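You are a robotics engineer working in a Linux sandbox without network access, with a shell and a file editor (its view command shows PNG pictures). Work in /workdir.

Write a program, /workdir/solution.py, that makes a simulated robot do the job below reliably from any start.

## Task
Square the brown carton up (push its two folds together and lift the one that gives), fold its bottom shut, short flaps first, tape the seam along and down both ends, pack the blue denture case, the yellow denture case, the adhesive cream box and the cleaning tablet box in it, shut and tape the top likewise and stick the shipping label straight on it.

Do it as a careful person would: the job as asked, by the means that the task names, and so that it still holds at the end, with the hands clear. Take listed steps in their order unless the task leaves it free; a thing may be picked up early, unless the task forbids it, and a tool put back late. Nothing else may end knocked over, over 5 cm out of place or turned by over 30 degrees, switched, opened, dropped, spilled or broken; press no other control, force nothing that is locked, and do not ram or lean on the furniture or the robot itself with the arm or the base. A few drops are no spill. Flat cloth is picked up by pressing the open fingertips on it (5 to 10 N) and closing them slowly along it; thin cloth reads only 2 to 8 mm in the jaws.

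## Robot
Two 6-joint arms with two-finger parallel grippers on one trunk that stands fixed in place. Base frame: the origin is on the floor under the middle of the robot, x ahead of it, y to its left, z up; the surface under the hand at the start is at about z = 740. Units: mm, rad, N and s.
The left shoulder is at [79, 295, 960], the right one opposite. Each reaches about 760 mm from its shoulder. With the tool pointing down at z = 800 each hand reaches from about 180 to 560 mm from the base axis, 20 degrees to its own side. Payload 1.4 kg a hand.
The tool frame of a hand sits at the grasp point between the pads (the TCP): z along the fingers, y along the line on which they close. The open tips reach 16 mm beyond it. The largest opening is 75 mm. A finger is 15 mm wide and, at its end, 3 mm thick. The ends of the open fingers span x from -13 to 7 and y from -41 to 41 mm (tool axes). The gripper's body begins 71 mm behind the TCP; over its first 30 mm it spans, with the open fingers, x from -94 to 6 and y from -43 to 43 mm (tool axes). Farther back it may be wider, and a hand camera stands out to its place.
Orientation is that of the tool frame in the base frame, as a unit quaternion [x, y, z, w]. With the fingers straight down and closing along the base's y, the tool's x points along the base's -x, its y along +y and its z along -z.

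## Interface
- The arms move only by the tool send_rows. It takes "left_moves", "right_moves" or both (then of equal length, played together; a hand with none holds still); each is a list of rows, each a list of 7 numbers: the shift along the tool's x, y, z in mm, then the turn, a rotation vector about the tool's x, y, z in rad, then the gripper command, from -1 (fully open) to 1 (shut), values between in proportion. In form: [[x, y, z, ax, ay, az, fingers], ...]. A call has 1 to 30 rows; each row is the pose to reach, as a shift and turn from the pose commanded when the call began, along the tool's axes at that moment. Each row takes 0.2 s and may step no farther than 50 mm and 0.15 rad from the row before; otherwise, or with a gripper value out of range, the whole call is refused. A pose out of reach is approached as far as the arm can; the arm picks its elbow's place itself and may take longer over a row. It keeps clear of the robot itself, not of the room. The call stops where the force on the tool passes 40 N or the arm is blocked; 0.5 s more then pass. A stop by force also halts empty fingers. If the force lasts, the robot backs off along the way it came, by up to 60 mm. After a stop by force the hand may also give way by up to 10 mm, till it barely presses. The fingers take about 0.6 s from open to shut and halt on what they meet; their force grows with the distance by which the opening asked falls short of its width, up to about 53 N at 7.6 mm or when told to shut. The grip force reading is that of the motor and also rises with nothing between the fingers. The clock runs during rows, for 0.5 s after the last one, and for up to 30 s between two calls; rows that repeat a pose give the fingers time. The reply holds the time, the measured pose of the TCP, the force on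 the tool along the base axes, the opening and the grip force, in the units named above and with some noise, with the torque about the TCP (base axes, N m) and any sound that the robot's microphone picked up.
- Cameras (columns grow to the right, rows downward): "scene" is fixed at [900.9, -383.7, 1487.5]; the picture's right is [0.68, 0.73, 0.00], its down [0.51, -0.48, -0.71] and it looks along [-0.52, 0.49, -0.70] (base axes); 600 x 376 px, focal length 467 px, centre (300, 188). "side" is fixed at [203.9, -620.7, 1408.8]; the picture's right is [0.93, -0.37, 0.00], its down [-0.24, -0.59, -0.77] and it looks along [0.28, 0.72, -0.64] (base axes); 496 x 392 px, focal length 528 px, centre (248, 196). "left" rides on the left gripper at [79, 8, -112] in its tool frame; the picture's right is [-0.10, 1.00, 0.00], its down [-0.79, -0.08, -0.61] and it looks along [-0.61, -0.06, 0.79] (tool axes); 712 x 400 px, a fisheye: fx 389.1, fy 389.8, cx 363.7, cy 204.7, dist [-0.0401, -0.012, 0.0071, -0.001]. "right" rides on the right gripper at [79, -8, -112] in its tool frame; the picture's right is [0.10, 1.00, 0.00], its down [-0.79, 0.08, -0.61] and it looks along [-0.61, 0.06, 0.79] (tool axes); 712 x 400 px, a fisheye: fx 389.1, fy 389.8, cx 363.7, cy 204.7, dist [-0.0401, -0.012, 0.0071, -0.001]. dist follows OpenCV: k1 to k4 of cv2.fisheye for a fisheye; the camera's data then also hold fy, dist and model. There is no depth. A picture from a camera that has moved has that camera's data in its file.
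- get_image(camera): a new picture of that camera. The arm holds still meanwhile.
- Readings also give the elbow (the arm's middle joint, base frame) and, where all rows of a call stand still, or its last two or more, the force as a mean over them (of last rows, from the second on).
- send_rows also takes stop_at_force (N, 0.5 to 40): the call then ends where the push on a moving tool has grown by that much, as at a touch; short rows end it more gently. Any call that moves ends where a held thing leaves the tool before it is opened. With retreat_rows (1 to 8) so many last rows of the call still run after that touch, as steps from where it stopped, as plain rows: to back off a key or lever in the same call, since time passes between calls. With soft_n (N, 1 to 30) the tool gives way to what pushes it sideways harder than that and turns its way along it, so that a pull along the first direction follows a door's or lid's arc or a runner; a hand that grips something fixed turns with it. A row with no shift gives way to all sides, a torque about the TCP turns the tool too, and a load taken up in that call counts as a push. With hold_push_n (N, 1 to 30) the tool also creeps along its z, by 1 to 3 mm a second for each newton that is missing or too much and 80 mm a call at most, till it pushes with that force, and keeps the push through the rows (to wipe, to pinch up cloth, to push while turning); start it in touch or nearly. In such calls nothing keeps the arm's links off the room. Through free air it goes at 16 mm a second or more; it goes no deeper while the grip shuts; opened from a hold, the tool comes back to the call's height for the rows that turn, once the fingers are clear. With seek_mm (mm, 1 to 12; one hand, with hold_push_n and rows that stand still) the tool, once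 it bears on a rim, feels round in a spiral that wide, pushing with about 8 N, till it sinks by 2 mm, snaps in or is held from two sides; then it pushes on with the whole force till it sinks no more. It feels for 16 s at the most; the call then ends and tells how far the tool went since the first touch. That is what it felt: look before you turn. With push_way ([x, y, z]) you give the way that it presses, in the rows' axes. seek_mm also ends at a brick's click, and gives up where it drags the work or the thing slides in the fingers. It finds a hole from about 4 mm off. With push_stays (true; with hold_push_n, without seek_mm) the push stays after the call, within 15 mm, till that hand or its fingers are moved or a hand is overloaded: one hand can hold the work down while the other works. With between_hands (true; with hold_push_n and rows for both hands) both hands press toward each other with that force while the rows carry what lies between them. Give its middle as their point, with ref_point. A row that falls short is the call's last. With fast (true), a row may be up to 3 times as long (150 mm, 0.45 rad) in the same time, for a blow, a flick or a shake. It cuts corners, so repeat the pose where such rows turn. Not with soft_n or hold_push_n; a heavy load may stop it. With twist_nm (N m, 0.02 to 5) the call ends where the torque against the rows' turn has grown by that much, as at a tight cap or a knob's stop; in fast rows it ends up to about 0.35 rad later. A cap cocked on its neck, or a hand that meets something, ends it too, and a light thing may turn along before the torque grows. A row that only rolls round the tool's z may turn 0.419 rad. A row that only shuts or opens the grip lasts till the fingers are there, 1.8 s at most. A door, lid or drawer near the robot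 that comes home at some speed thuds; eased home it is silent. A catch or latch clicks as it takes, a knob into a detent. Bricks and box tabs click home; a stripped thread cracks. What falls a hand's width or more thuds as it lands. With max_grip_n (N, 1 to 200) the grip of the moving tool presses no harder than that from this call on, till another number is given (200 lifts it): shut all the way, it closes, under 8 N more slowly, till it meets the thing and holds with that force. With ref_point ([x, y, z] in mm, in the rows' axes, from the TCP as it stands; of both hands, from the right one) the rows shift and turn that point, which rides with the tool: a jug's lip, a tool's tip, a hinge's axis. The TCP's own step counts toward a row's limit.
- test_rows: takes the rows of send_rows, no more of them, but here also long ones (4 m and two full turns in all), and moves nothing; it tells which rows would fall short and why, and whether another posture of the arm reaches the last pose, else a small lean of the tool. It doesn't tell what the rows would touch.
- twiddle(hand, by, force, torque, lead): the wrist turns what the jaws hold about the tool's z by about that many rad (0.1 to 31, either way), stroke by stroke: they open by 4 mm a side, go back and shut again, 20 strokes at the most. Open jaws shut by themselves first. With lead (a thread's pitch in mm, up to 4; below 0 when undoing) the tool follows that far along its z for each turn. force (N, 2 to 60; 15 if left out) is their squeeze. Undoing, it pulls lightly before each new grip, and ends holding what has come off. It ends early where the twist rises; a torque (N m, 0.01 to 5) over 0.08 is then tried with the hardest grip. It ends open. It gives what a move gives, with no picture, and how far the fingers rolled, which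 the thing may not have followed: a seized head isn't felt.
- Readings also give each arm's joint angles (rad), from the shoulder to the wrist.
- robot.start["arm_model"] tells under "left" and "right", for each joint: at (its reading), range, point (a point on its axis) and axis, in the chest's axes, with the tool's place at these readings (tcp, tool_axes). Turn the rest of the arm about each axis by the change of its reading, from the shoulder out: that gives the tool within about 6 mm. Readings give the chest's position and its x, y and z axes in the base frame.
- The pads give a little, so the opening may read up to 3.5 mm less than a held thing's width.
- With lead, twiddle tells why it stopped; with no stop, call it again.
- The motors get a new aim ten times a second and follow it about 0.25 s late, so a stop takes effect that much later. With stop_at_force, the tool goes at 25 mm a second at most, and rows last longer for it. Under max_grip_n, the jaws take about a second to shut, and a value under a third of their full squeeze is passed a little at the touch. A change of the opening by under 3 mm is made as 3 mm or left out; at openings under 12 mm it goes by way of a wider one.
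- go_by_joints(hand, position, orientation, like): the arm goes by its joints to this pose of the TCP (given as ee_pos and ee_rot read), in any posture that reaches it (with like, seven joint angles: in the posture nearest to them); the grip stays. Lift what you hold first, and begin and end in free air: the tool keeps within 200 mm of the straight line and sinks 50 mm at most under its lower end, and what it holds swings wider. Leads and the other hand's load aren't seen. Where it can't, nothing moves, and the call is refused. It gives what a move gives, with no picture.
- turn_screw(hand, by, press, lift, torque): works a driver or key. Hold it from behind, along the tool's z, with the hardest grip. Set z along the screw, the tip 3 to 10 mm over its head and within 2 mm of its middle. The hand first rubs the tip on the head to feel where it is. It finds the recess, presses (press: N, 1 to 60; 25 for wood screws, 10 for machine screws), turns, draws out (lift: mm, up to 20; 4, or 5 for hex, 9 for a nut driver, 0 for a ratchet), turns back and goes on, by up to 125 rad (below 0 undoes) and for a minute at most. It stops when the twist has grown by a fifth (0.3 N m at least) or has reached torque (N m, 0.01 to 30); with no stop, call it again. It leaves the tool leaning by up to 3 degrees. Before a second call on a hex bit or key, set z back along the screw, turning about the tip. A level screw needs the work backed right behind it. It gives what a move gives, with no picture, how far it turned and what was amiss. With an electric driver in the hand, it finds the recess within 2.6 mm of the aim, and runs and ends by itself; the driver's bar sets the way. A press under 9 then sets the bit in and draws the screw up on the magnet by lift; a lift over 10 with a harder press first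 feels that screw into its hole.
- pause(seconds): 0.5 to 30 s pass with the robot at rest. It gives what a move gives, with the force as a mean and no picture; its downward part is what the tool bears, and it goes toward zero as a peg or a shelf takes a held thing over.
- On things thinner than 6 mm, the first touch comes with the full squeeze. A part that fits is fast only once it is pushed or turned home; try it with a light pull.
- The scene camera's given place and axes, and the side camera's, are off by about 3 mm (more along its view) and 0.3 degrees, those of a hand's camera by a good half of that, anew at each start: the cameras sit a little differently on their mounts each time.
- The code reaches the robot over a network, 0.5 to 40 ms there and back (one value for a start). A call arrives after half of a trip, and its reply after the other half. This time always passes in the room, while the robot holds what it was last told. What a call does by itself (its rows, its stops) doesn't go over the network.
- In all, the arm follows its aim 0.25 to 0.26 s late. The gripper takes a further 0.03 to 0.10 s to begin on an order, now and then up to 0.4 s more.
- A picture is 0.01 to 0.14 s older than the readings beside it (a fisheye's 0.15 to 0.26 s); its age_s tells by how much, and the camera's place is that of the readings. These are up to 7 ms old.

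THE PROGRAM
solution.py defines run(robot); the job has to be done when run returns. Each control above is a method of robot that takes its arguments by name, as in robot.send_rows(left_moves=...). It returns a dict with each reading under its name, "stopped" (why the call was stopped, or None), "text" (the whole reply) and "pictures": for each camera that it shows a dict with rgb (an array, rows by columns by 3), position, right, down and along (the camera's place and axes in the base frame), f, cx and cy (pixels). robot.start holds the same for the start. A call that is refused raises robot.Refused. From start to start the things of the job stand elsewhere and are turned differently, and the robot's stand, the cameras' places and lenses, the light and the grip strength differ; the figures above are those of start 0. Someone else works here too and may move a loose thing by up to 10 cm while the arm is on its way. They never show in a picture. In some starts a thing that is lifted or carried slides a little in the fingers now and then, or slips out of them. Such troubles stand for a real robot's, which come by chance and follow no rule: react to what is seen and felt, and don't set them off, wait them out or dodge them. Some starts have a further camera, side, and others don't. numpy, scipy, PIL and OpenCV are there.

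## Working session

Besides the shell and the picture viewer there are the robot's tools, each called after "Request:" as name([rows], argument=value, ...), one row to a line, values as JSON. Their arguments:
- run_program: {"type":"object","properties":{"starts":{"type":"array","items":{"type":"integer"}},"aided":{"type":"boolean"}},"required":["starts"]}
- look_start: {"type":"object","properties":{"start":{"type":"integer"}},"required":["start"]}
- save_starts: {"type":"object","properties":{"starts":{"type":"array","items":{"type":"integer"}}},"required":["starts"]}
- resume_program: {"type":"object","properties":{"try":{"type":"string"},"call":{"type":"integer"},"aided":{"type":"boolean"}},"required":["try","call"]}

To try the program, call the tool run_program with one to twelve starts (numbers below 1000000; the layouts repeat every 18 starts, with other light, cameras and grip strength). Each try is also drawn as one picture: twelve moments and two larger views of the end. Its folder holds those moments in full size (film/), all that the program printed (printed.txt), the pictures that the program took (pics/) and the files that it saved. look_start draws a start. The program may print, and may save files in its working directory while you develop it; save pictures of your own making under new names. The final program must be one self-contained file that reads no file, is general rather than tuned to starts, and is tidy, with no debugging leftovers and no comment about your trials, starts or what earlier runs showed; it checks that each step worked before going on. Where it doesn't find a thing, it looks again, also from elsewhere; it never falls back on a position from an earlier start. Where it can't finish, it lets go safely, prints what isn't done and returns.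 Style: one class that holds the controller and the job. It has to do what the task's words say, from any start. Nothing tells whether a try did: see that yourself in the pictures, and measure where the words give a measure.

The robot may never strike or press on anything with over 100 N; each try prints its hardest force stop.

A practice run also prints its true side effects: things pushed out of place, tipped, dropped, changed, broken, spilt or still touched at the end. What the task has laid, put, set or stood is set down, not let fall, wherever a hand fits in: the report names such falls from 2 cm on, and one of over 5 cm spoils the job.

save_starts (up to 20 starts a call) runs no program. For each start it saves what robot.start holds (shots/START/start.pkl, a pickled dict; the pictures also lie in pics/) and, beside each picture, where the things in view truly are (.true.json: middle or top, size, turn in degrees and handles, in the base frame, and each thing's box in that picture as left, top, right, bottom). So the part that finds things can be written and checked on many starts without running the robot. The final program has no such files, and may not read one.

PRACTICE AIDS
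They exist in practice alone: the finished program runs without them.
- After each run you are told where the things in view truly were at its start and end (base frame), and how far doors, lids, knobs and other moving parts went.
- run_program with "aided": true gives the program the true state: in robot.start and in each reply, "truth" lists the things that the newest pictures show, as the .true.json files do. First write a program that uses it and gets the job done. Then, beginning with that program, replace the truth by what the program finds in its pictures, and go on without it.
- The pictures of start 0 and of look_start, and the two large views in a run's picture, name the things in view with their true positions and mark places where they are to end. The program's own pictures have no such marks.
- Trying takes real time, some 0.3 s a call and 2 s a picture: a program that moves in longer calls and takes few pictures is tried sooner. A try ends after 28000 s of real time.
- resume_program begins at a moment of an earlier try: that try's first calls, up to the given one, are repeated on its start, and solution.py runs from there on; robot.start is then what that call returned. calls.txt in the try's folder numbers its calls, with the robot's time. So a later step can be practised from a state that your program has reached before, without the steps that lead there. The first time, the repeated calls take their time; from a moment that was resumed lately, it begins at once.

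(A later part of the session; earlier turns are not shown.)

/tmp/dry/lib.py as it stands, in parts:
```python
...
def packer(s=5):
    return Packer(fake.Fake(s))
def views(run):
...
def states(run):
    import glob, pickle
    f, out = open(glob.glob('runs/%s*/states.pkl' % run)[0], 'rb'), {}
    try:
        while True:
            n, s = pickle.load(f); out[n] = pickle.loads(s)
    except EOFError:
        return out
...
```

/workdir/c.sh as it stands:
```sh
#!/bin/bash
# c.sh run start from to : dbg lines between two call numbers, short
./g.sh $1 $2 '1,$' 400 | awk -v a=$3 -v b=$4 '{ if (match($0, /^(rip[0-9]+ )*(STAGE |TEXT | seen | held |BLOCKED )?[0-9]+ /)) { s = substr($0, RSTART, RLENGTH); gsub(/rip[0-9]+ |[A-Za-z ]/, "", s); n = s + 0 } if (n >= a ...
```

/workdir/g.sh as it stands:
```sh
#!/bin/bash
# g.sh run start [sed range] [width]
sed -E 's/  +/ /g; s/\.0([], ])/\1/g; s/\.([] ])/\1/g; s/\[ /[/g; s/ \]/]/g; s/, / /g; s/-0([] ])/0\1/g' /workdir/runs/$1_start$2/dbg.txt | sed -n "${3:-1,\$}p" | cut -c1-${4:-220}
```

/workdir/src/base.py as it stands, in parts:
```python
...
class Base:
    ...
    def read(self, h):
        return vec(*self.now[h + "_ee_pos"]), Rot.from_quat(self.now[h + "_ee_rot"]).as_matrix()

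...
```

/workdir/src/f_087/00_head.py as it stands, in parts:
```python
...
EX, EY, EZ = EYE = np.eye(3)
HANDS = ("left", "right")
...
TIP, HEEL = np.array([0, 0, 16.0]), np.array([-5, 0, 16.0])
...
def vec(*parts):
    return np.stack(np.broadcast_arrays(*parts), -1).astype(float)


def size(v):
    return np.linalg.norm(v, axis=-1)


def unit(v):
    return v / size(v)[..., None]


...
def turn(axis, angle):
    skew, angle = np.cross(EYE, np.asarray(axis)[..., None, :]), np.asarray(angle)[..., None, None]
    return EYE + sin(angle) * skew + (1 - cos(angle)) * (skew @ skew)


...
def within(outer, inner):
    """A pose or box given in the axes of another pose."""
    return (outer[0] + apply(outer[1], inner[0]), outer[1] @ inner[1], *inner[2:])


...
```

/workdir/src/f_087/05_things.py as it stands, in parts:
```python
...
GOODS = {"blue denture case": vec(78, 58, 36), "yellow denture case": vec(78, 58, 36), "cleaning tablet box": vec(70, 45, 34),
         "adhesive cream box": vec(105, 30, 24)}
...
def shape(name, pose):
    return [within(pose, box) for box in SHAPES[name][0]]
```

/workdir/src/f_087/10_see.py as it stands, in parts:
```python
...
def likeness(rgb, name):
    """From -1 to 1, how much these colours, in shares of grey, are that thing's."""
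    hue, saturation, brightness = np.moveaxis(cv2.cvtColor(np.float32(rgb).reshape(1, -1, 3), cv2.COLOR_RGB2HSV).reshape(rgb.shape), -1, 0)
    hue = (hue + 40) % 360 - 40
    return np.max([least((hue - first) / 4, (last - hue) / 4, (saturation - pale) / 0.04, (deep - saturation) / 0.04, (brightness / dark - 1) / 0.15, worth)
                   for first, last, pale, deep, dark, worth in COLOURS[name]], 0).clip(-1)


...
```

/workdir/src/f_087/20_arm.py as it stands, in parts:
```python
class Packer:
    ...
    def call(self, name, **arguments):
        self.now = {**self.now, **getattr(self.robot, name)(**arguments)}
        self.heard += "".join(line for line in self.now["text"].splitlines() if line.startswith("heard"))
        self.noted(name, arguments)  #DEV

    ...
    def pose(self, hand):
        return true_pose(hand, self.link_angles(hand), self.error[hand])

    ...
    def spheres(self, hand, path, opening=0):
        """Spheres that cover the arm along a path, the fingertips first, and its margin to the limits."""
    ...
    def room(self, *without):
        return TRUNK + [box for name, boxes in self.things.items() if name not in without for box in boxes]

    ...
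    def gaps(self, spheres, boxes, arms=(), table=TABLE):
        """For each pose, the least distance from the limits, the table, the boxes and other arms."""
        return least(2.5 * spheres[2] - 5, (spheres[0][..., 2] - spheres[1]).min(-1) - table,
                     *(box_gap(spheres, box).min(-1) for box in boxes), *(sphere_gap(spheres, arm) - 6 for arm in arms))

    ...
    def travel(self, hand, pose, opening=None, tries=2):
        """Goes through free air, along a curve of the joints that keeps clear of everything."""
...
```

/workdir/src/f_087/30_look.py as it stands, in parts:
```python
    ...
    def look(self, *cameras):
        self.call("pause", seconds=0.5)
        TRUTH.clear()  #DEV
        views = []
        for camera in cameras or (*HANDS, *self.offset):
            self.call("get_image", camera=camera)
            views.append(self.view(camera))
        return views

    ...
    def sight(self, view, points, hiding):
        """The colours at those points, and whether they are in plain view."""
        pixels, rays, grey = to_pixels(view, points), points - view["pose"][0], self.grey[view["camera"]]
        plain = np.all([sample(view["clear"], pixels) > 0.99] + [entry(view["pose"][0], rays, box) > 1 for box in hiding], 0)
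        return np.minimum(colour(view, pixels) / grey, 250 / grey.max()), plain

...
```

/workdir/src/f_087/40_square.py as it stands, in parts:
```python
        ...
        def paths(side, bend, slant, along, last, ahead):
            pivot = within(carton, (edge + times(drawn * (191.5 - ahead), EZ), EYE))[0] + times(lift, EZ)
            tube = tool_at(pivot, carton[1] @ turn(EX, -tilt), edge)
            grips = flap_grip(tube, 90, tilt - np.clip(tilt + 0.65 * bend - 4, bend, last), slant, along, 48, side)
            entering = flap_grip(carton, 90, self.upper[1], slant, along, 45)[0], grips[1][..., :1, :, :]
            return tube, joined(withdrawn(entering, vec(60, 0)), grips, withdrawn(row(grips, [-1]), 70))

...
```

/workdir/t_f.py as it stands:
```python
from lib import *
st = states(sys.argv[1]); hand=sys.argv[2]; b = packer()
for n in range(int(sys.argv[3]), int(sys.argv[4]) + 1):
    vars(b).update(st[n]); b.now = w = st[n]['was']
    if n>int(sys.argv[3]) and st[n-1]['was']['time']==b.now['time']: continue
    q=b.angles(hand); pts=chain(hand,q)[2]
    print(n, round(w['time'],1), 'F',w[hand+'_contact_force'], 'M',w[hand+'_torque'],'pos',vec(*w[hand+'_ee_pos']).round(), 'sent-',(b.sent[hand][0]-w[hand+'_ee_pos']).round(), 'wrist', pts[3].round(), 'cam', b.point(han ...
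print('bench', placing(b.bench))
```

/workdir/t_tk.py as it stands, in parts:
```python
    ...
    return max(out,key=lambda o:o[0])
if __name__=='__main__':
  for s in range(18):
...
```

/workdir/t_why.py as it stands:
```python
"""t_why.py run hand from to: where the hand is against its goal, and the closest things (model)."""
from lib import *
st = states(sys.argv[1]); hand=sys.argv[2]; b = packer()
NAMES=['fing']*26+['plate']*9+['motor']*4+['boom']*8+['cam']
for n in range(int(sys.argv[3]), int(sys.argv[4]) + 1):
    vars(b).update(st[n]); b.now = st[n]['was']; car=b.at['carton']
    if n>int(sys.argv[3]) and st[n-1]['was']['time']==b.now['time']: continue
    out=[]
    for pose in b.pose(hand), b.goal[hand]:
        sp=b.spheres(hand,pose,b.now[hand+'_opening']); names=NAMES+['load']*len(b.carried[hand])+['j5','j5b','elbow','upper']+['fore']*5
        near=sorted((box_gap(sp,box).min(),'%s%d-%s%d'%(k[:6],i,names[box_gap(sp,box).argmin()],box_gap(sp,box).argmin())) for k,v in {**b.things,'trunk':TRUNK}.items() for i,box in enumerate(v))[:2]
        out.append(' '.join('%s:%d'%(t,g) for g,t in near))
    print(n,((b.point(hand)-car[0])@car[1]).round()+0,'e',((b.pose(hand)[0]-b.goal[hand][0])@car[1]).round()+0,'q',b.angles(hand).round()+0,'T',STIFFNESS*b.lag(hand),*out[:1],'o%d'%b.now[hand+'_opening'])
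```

View /workdir/v/a.png

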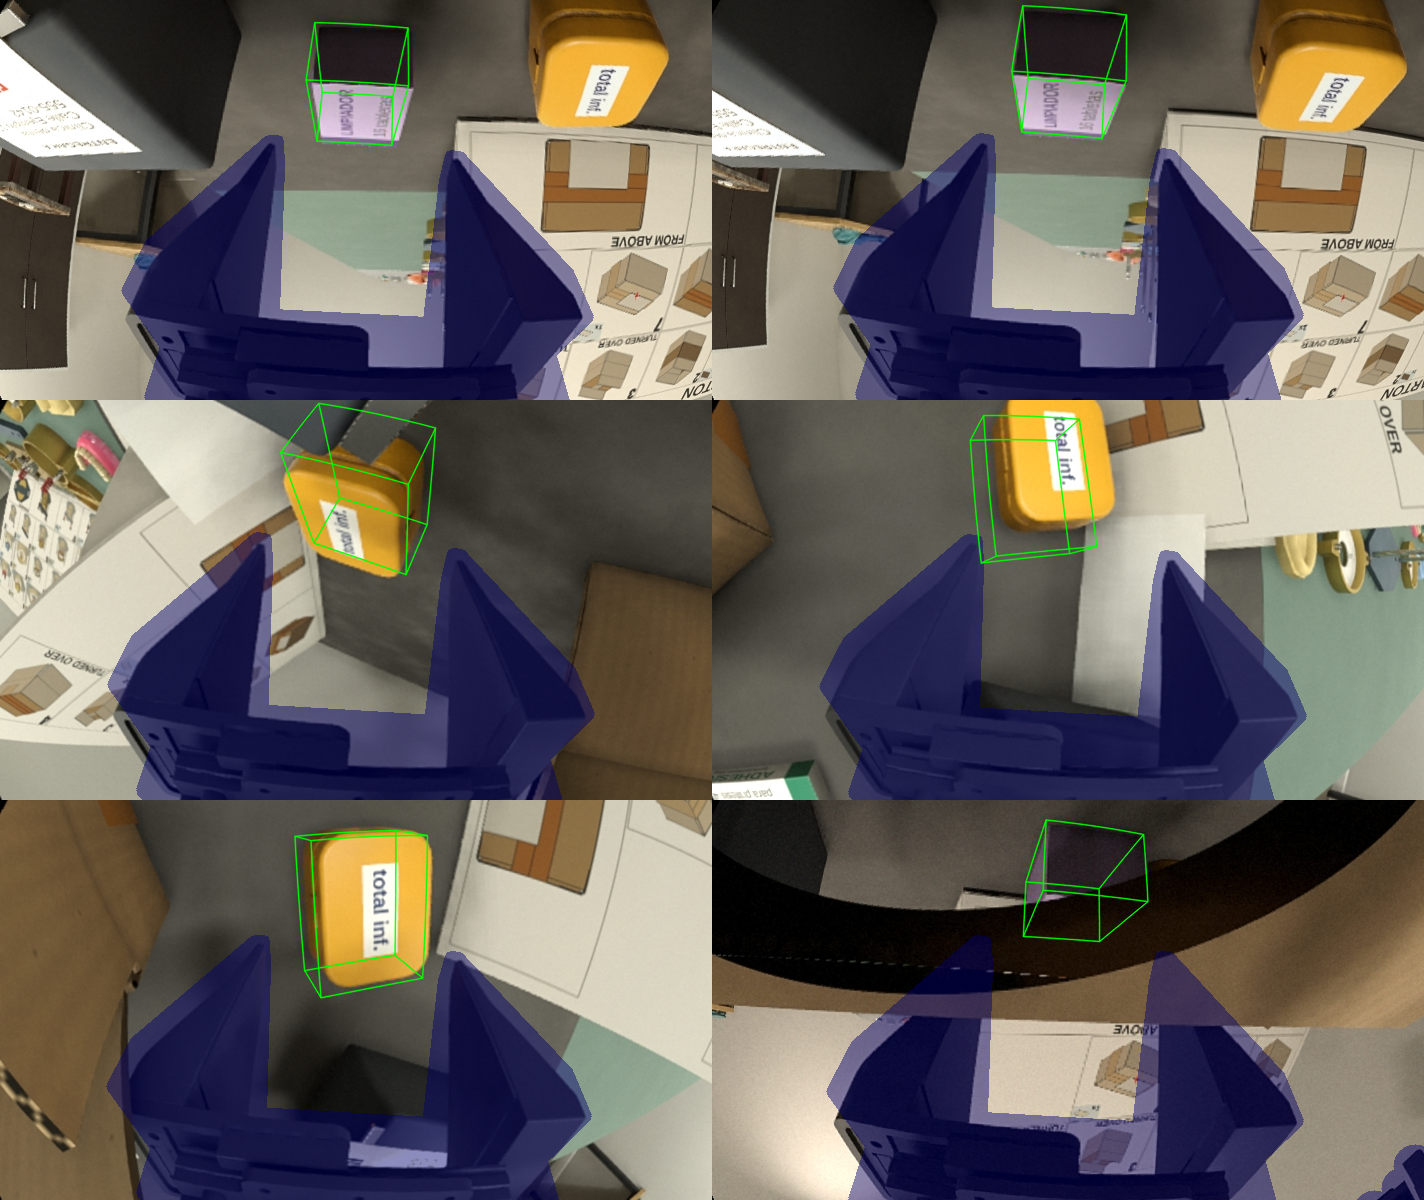

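```bash
cd /workdir && cat > t_dk.py <<'E'
from lib import *
for run in sys.argv[1:]:
    V=views(run); st=states(run); b=packer()
    for v in V:
        n=v['call']
        if v['camera'] not in HANDS or n<400: continue
        vars(b).update(st[n]); b.now=st[n]['was']; h=v['camera']
        for name in GOODS:
            if name in b.load or size(b.at[name][0]-b.pose(h)[0])>110 or name not in v['T']: continue
            t=v['T'][name]; P=vec(*t['centre']),turn(EZ,t['yaw']); half=GOODS[name]/2; out=[]
            if size(P[0]-b.at[name][0])>40: continue
            for k,sg in itertools.product((0,1),(-1,1)):
                if unit(v['pose'][0]-P[0]-sg*half[k]*P[1][:,k])@P[1][:,k]*sg<0.4: continue
                p=np.random.uniform(-.5,.5,(200,3)); p[:,k]=sg
                rgb,plain=b.sight(v,within(P,(p*half,EYE))[0],b.room(name))
                if plain.sum()>50:
                    hsv=cv2.cvtColor(np.float32(np.median(rgb[plain],0))[None,None],cv2.COLOR_RGB2HSV)[0,0]; lk=likeness(rgb[plain],name).mean()
                    if lk<0.7: print(run[-2:],n,name[:2],'h%d s%.2f v%.2f like %.2f'%(*hsv,lk))
E
python t_dk.py 087_start43 087_start39 087_start45 087_start37 087_start40 087_start36 087_start38 087_start46 087_start49
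```

```text
45 618 cl h30 s0.43 v0.91 like -1.00
45 644 cl h30 s0.38 v1.01 like -1.00
40 531 cl h307 s0.21 v0.43 like -1.00
40 534 cl h310 s0.22 v0.42 like -1.00
40 574 ye h36 s0.91 v1.08 like 0.47
40 574 cl h291 s0.21 v0.48 like 0.10
40 633 ye h35 s0.93 v0.81 like 0.40
40 660 ye h36 s0.92 v0.89 like 0.48
40 780 ad h43 s0.15 v1.20 like -1.00
36 749 ad h52 s0.08 v1.12 like -1.00
38 592 ye h36 s0.87 v1.27 like 0.65
38 610 ye h36 s0.89 v1.13 like 0.69
46 627 ye h37 s0.82 v0.99 like 0.48
```

```bash
cd /workdir && for d in runs/08[4-7]_start*; do grep -H "^MOVED" $d/dbg.txt | grep -v carton | sed -E 's/runs.//; s/.dbg.txt//; s/  +/ /g' | head -8; done | cut -c1-130; ./c.sh 087 37 615 660 170 | head -30
```

```text
087_start37:MOVED 579 blue denture case [-23. 24. -62.] 61 [195, 384]
087_start37:MOVED 646 cleaning tablet box [-29. -47. 0.] 1 [278, 87]
087_start39:MOVED 194 adhesive cream box [ -9. -13. 0.] 2 [445, 306]
087_start43:MOVED 299 red tape gun [ 6. 13. 0.] 15 [296, 488]
087_start43:MOVED 488 red tape gun [-9. 3. -9.] 1 [60, 400]
087_start43:MOVED 685 yellow denture case [15. 6. -2.] -5 [412, 42]
087_start43:MOVED 704 yellow denture case [34. 19. -1.] -5 [300, 53]
087_start45:MOVED 658 cleaning tablet box [-1. 17. 0.] 10 [306, 26]
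087_start45:MOVED 782 yellow denture case [ -26. 213. -801.] -312 [152, 386]
087_start46:MOVED 92 adhesive cream box [-55. 17. 0.] 3 [477, 112]
087_start49:MOVED 736 cleaning tablet box [-1. 24. 0.] 7 [254, 39]
087_start49:MOVED 737 cleaning tablet box [-4. 20. 0.] -1 [240, 46]
087_start49:MOVED 738 cleaning tablet box [-14. -5. 0.] -1 [230, 79]
 seen 618 carton q88 [413 32 791] 39 err [-2 -4 0] [0 0 0] shear 0.3 -1 flaps [0 -15 1 -15] [0 0 2 -1]
 inside [-20 -25 -26] [61 16 -26] [5 0]
STAGE 618 908s cleaning tablet box
plan cleaning tablet box right -14.5
fetch right -5.1
 seen 621 cleani q94 [-2.3 -2.8 1.9]
626 at cleaning tablet box btf=-14 Ftf=-15 [413 32 748] 39 |r [2 1 4] e [2 1 2] 0 F [0 0 0]
width 49.1 10.6
634 down btf=-14 Ftf=-15 [413 32 748] 39 |r [-63 -212 -29] e [-1 1 -1] 0 F [0 0 1]
 item [6.8 -6.1 -0.8] 5
 seen 645 cleani q93 [-1.4 -3.3 -0.5]
 inside [-20 -25 -26] [61 16 -26] [5 0]
STAGE 645 948s cleaning tablet box
plan cleaning tablet box right 10.5
MOVED 646 cleaning tablet box [-29 -47 0] 1 [278 87]
 seen 648 cleani q96 [-1.7 -3.8 -0.2]
plan cleaning tablet box right 10.4
 seen 651 cleani q94 [-1 -4.3 -1.1]
657 at cleaning tablet box btf=-14 Ftf=-15 [413 32 748] 39 |r [-6 0 4] e [0 0 -1] 0 F [0 0 1]
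width 44.9 14.0
```

```bash
cd /workdir && cat > t_tr.py <<'E'
"""t_tr.py run call hand: replans the travel that ended with that call and prints gaps"""
from lib import *
def replay(run,n,hand,st=None):
    st=st or states(run); b=packer(); vars(b).update(st[n-1]); b.now={**b.now,**st[n-1]['was']}; target=st[n]['goal'][hand]; got=[]
    b.things=st[n]['things']
    b.send=lambda paths,**o: got.append(paths[hand]) or True
    b.travel(hand,target,st[n]['opening'][hand]); p=got[0]; sp=b.spheres(hand,p,b.opening[hand]); car=b.at['carton']
    return b,p,b.gaps(sp,b.room()),((within(p,(TIP,EYE))[0]-car[0])@car[1]).round()
if __name__=='__main__':
    b,p,g,tips=replay(sys.argv[1],int(sys.argv[2]),sys.argv[3]); print(g.round()); print(*tips[-12:])
E
python t_tr.py 087_start53 220 left; python t_tr.py 087_start39 222 left;  python t_tr.py 087_start36 224 left
```

```text
[45. 44. 44. 43. 43. 42. 41. 41. 40. 40. 39. 39. 38. 37. 36. 35. 34. 33. 27. 18. 10.  4.  4.  8. 12. 11.  9.]
[ 63.  72. 160.] [ 69.  65. 155.] [ 75.  58. 148.] [ 80.  50. 142.] [ 86.  43. 135.] [ 91.  36. 129.] [ 97.  29. 122.] [103.  23. 115.] [109.  17. 109.] [115.  11. 103.] [121.   6.  98.] [127.   2.  93.]
[43. 39. 36. 33. 29. 26. 23. 10.  3. 13.]
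[-25. 117. 187.] [-14.  99. 184.] [ -1.  82. 179.] [ 14.  65. 172.] [ 30.  49. 162.] [ 48.  35. 152.] [ 66.  22. 139.] [ 86.  12. 125.] [106.   3. 110.] [127.  -3.  93.]
[44. 43. 42. 41. 40. 38. 37. 36. 34. 33. 31. 30. 28. 25. 16.  9.  4.  8. 12. 11.  8.]
[ 53.  86. 161.] [ 60.  78. 157.] [ 68.  70. 152.] [ 75.  62. 147.] [ 82.  54. 141.] [ 88.  46. 134.] [ 94.  37. 127.] [101.  29. 120.] [107.  21. 113.] [113.  13. 106.] [118.   6.  99.] [125.  -1.  93.]
```

```bash
cd /workdir && ./c.sh 087 38 880 900 250 | head -20; python t_why.py 087_start38 right 889 896; python t_f.py 087_start38 right 889 896; grep -h "^TEXT" runs/087_*/dbg.txt | grep -v "heard" | cut -c1-260 | head -30
```

```text
 seen 881 carton q95 [416 1 789] 19 err [-1 1 2] [0 0 0] shear 0.6 +0 flaps [90 90 90 90] [0 2 0 -3]
STAGE 881 1223s label
label [45 35 29.5 -0.1] 6.1
 seen 884 label q67 [3.9 4.2 1.2]
TEXT 892 stopped in row 2 (right hand): the force on the tool passed its limit at 40 N (the readings are from after the stop); the commanded pose is now the measured one
 label [9.7 -3.3 13] -1.2 {'size': [76 114 0] 'tilt': 1 'foot_top_z': [815 841]}
895 gripped [-159 56 -25] |r [-31 0 18] e [0 0 0] 0 F [-3 -2 3]
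 label [6.7 -4.1 18] -0.2 {'size': [76 114 0] 'tilt': 3 'foot_top_z': [815 850]}
898 peeling [-159 56 -25] |r [-34 1 25] e [2 1 0] 1 F [-1 0 0]
 label [4.2 -5.9 64] -0.2 {'size': [76 114 0] 'tilt': 67 'foot_top_z': [827 931]}
889 [  15. -185.   24.] e [ 0. -2.  0.] q [ 29.  25. 134. -31. 109. -43.] T [-0.   0.7 -0.6  0.  -0.  -0. ] label1-fing3:7 label0-fing3:18 o24
890 [  21. -191.   24.] e [0. 1. 0.] q [ 27.  26. 133. -31. 107. -43.] T [-0.2  0.7 -0.7  0.1 -0.1 -0. ] label1-fing3:6 label0-fing3:10 o24
891 [  26. -201.   21.] e [-2.  0. -3.] q [ 25.  27. 132. -31. 106. -45.] T [-0.1  0.5 -1.3  0.2 -0.1 -0. ] label0-fing3:3 label1-fing4:3 o24
892 [  35. -206.   44.] e [ 6. -5. 19.] q [ 26.  26. 132. -32. 109. -46.] T [-0.6  2.5 -1.   0.4 -0.6  0.2] label0-fing2:14 label1-fing2:15 o0
893 [  35. -208.   42.] e [ 6. -7. 17.] q [ 26.  26. 132. -32. 109. -46.] T [ 0.2 -0.1 -0.1  0.   0.   0. ] label0-fing2:13 label1-fing2:13 o0
896 [  33. -206.   49.] e [ 1. -1.  0.] q [ 20.  21. 121.  -5.  93. -40.] T [-0.3 -0.9 -0.9  0.2 -0.1  0.1] label0-fing2:21 label1-fing2:21 o0
889 1233.0 F [-1.6, -1.6, -0.9] M [0.03, -0.06, -0.02] pos [ 472. -166.  822.] sent- [ 2.  0. -1.] wrist [ 351. -141.  942.] cam [ 358. -254.  873.]
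890 1233.7 F [-2.8, 1.0, 2.4] M [0.02, -0.01, -0.1] pos [ 480. -172.  822.] sent- [ 1.  0. -2.] wrist [ 359. -146.  941.] cam [ 366. -259.  872.]
891 1234.5 F [-2.4, -1.0, 1.7] M [-0.01, -0.01, -0.08] pos [ 488. -180.  820.] sent- [ 3.  1. -1.] wrist [ 367. -154.  940.] cam [ 374. -267.  870.]
892 1235.3 F [4.3, 1.5, -2.3] M [-0.02, 0.05, -0.04] pos [ 498. -182.  841.] sent- [ -6.   4. -19.] wrist [ 370. -151.  952.] cam [ 379. -265.  886.]
893 1236.1 F [-1.6, -0.6, 1.0] M [0.01, 0.0, 0.0] pos [ 498. -183.  841.] sent- [-0.  1.  0.] wrist [ 370. -151.  951.] cam [ 379. -267.  885.]
896 1238.3 F [0.9, 1.5, -3.7] M [-0.18, -0.01, -0.04] pos [ 498. -185.  852.] sent- [0. 2. 5.] wrist [ 403. -178.  995.] cam [ 394. -278.  910.]
bench [396.5  69.5  -4.1]
TEXT 158 stopped in row 5 (left hand): the held thing left the tool; the commanded pose is now the measured one
TEXT 892 stopped in row 2 (right hand): the force on the tool passed its limit at 40 N (the readings are from after the stop); the commanded pose is now the measured one
TEXT 637 the left upper arm leant on something, up to 11 N
TEXT 638 the left upper arm leant on something, up to 6 N
TEXT 639 the left upper arm leant on something, up to 9 N
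```

```bash
cd /workdir && for s in 36 37 38 40 46; do echo $s; ./g.sh 087 $s '1,$' 150 | grep -A1 -E "seen.*label|^label|gripped.*\|r \[-[345]. -?[0-9] " | grep -E "label|gripped" | sed -E "s/\{'size.*'tilt'//" | head -6; done; ./g.sh 086 24 '1,$' 150 | grep -E "seen.*label|^label"
```

```text
36
 seen 91 label q95 [3.6 -6.1 -1.5]
label [23.8 35 0 0.6] 15.2
 seen 992 label q89 [7.5 -9.9 -0.9]
 label [-4.9 9.7 7] 0.9 : 0 'foot_top_z': [815 830]}
1002 gripped btf=90 Ftf=90 ltf=90 lw=89 rtf=90 [-115 157 -25] t90 |r [-38 0 8] e [3 0 8] 2 F [5 2 -3]
 label [-1.9 9.8 17] -0.1 : 16 'foot_top_z': [815 850]}
37
 seen 92 label q97 [-1.9 -4.1 0.2]
label [19.9 34.9 6.4 -0.5] 14.9
 seen 931 label q65 [-4.2 -5.7 0.2]
 label [4.7 7 7] -0.2 : 0 'foot_top_z': [815 828]}
941 gripped bbf=90 btf=90 Ftf=90 ltf=90 lw=89 rtf=90 [431 7 748] 20 t90 |r [-38 3 7] e [3 3 7] 2 F [2 0 -2]
 label [3.7 2.7 14] 0.8 : 7 'foot_top_z': [815 842]}
38
 seen 90 label q95 [1.5 0.5 0.6]
label [45 35 29.5 -0.1] 6.1
 seen 884 label q67 [3.9 4.2 1.2]
895 gripped bbf=90 btf=90 Ftf=90 ltf=90 lw=89 rtf=90 [-159 56 -25] t90 |r [-31 0 18] e [0 0 0] 0 F [-3 -2 3]
 label [6.7 -4.1 18] -0.2 : 3 'foot_top_z': [815 850]}
40
 seen 91 label q95 [3.9 -1.4 -0.1]
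label [20.2 35 0.1 -0.6] 16.0
 seen 1025 label q86 [12.9 2.3 0.5]
 label [-12.4 -4.2 3] -0.5 : 0 'foot_top_z': [815 821]}
1035 gripped bbf=90 btf=90 Ftf=90 ltf=90 lw=89 rtf=90 [-109 206 -25] t90 |r [-41 0 1] e [0 0 1] 0 F [2 0 -1]
 label [-5.2 -5.1 19] -0.5 : 19 'foot_top_z': [815 854]}
46
 seen 90 label q95 [2.1 -1.9 0.1]
label [45 35.1 21.8 -0.4] 7.3
 seen 915 label q80 [3 2.3 0.1]
 label [12.7 0.2 14] -1.1 : 0 'foot_top_z': [815 842]}
925 gripped bbf=90 btf=90 Ftf=90 ltf=90 lw=89 rtf=90 [-158 81 -25] t90 |r [-30 6 20] e [11 6 20] 3 F [2 1 -3]
 label [7.3 -5.1 17] -0.1 : 2 'foot_top_z': [815 850]}
 seen 91 label q96 [1.5 -1.1 0.3]
label [27.6 35.1 4.3 0.5] 13.7
 seen 883 label q92 [2.2 -0.8 0]
```

```bash
cd /workdir && cat > t_pic.py <<'E'
"""t_pic.py cols scale run:call[:x0,y0,x1,y1] ... pictures by call number"""
import sys,glob,cv2,numpy as np
ims=[]
for a in sys.argv[3:]:
    run,n,*crop=a.split(':'); calls=[int(l.split()[0]) for l in open('runs/%s/calls.txt'%run) if 'get_image' in l]
    pics=sorted(p for p in glob.glob('runs/%s/pics/*.png'%run) if not p.split('/')[-1].startswith('000'))
    k=calls.index(int(n))+len(pics)-len(calls); im=cv2.imread(pics[k]); print(pics[k],len(pics),len(calls))
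    if crop:
        x0,y0,x1,y1=map(int,crop[0].split(',')); im=cv2.resize(im[y0:y1,x0:x1],None,fx=400/(y1-y0),fy=400/(y1-y0),interpolation=cv2.INTER_CUBIC)
    ims.append(im)
cols=int(sys.argv[1]); h,w=max(i.shape[0] for i in ims),max(i.shape[1] for i in ims); out=np.zeros((h*-(-len(ims)//cols),w*cols,3),np.uint8)
for k,i in enumerate(ims): out[k//cols*h:k//cols*h+i.shape[0],k%cols*w:k%cols*w+i.shape[1]]=i
cv2.imwrite('v/a.png',cv2.resize(out,None,fx=float(sys.argv[2]),fy=float(sys.argv[2]),interpolation=cv2.INTER_AREA))
E
ls runs/087_start38/pics | tail -5; ls runs/087_start38/pics | wc -l; grep -n get_image runs/087_start38/calls.txt | awk -F: '$1>880 && $1<900'; grep -n get_image runs/087_start46/calls.txt | awk -F: '$1>912 && $1<930';  grep -n get_image runs/087_start36/calls.txt | awk -F: '$1>990 && $1<1004'
```

```text
972_right.png
986_side.json
986_side.png
987_right.json
987_right.png
366
881:881 1223.1 s get_image
884:884 1229.2 s get_image
894:894 1236.1 s get_image
895:895 1236.1 s get_image
897:897 1238.3 s get_image
898:898 1238.3 s get_image
915:915 1339.4 s get_image
924:924 1346.4 s get_image
925:925 1346.4 s get_image
927:927 1348.4 s get_image
928:928 1348.4 s get_image
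992:992 1422.2 s get_image
1001:1001 1429.0 s get_image
1002:1002 1429.0 s get_image
```

```bash
cd /workdir && cat > t_pic.py <<'E'
"""t_pic.py cols scale run:call[:x0,y0,x1,y1] ... pictures by call number"""
import sys,glob,cv2,numpy as np
ims=[]
for a in sys.argv[3:]:
    run,n,*crop=a.split(':'); im=cv2.imread(glob.glob('runs/%s/pics/%03d_*.png'%(run,int(n)))[0])
    if crop:
        x0,y0,x1,y1=map(int,crop[0].split(',')); im=cv2.resize(im[y0:y1,x0:x1],None,fx=400/(y1-y0),fy=400/(y1-y0),interpolation=cv2.INTER_CUBIC)
    ims.append(im)
cols=int(sys.argv[1]); h,w=max(i.shape[0] for i in ims),max(i.shape[1] for i in ims); out=np.zeros((h*-(-len(ims)//cols),w*cols,3),np.uint8)
for k,i in enumerate(ims): out[k//cols*h:k//cols*h+i.shape[0],k%cols*w:k%cols*w+i.shape[1]]=i
cv2.imwrite('v/a.png',cv2.resize(out,None,fx=float(sys.argv[2]),fy=float(sys.argv[2]),interpolation=cv2.INTER_AREA))
E
python t_pic.py 2 0.85 087_start38:884 087_start38:895 087_start46:915 087_start46:925 087_start36:992 087_start36:1002
```

```text
Traceback (most recent call last):
  File "/workdir/t_pic.py", line 5, in <module>
    run,n,*crop=a.split(':'); im=cv2.imread(glob.glob('runs/%s/pics/%03d_*.png'%(run,int(n)))[0])
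                                            ~~~~~~~~~~~~~~~~~~~~~~~~~~~~~~~~~~~~~~~~~~~~~~~~~^^^
IndexError: list index out of range
```

View /workdir/v/a.png

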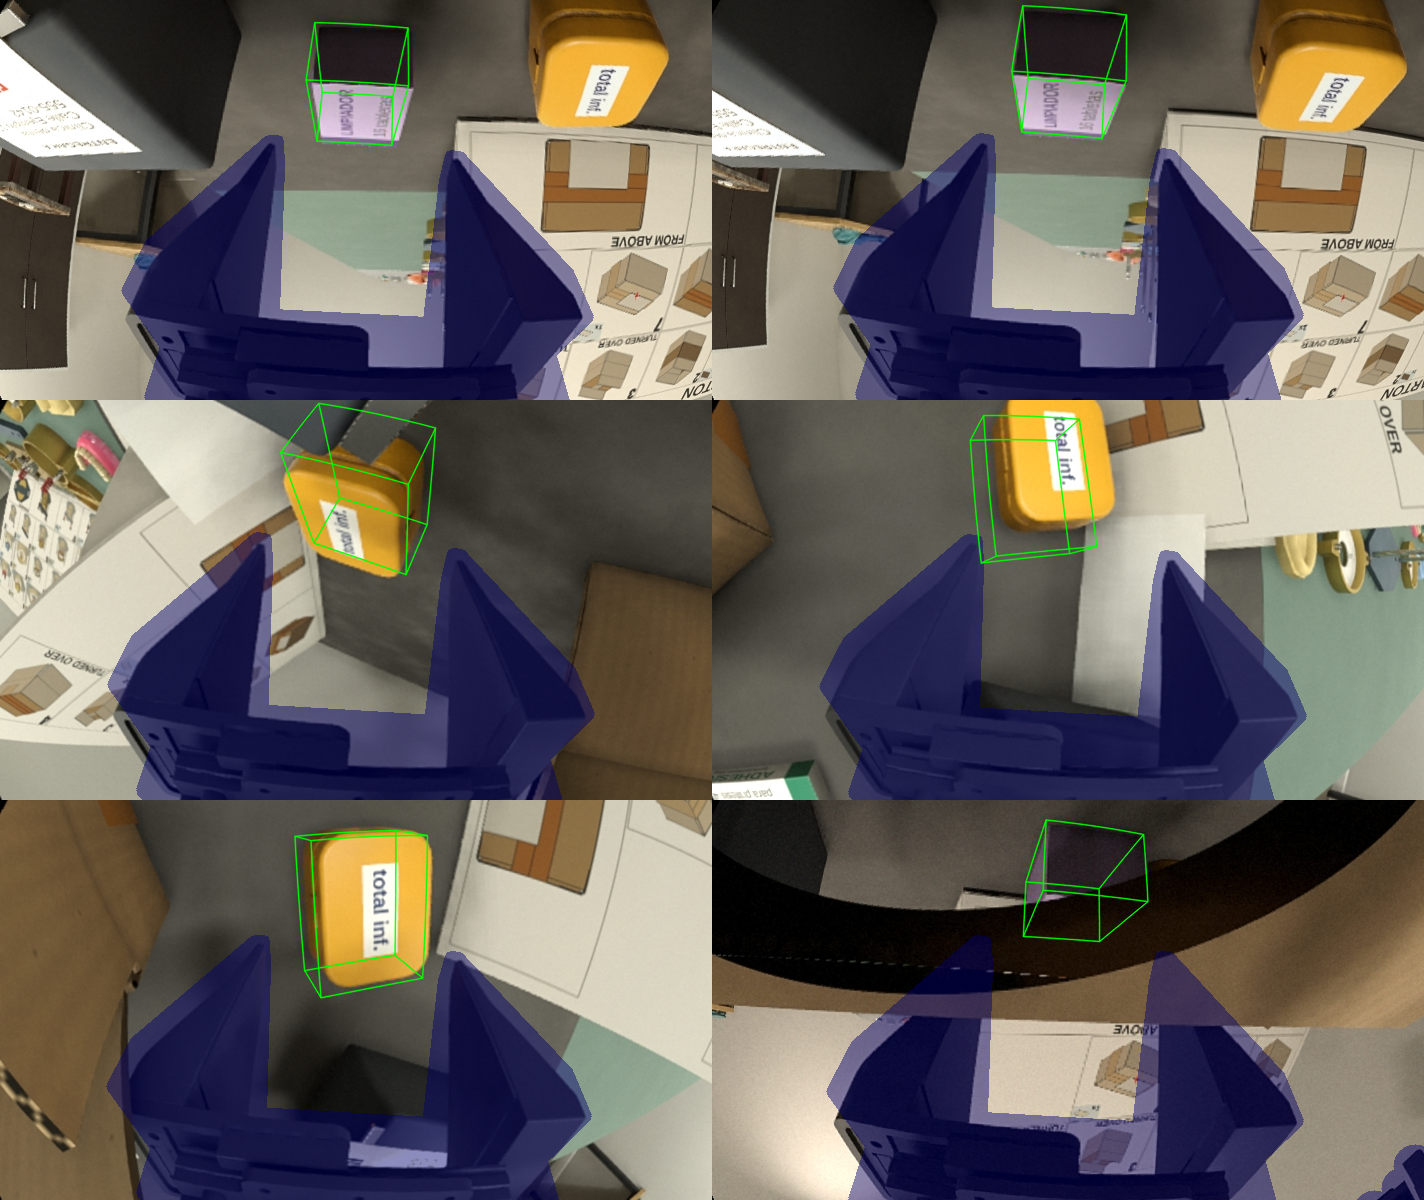

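```bash
cd /workdir && ls runs/087_start38/pics | grep png | tail -22 | tr '\n' ' '; echo; ls runs/087_start46/pics | grep png | grep "^9[0-3]" | tr '\n' ' ';  ls runs/087_start36/pics | grep png | grep -E "^(99|100)" | tr '\n' ' '
```

```text
926_scene.png 927_side.png 930_right.png 940_side.png 941_right.png 943_side.png 944_right.png 946_side.png 947_right.png 952_left.png 953_scene.png 954_side.png 955_side.png 956_right.png 961_side.png 962_right.png 967_side.png 968_right.png 971_side.png 972_right.png 986_side.png 987_right.png 
923_right.png 924_scene.png 925_side.png 1000_side.png 998_right.png 999_scene.png 
```

```bash
cd /workdir && python - <<'E'
s=open('t_pic.py').read()
s=s.replace("im=cv2.imread(glob.glob('runs/%s/pics/%03d_*.png'%(run,int(n)))[0])","calls=[int(l.split()[0]) for l in open('runs/%s/calls.txt'%run) if 'get_image' in l]\n    im=cv2.imread(sorted(glob.glob('runs/%s/pics/*.png'%run),key=lambda p:int(p.split('/')[-1].split('_')[0]))[calls.index(int(n))-len(calls)])")
open('t_pic.py','w').write(s)
E
python t_pic.py 2 0.8 087_start38:884 087_start38:895 087_start46:915 087_start46:925 087_start36:992 087_start36:1002 && echo ok
```

```text
ok
```

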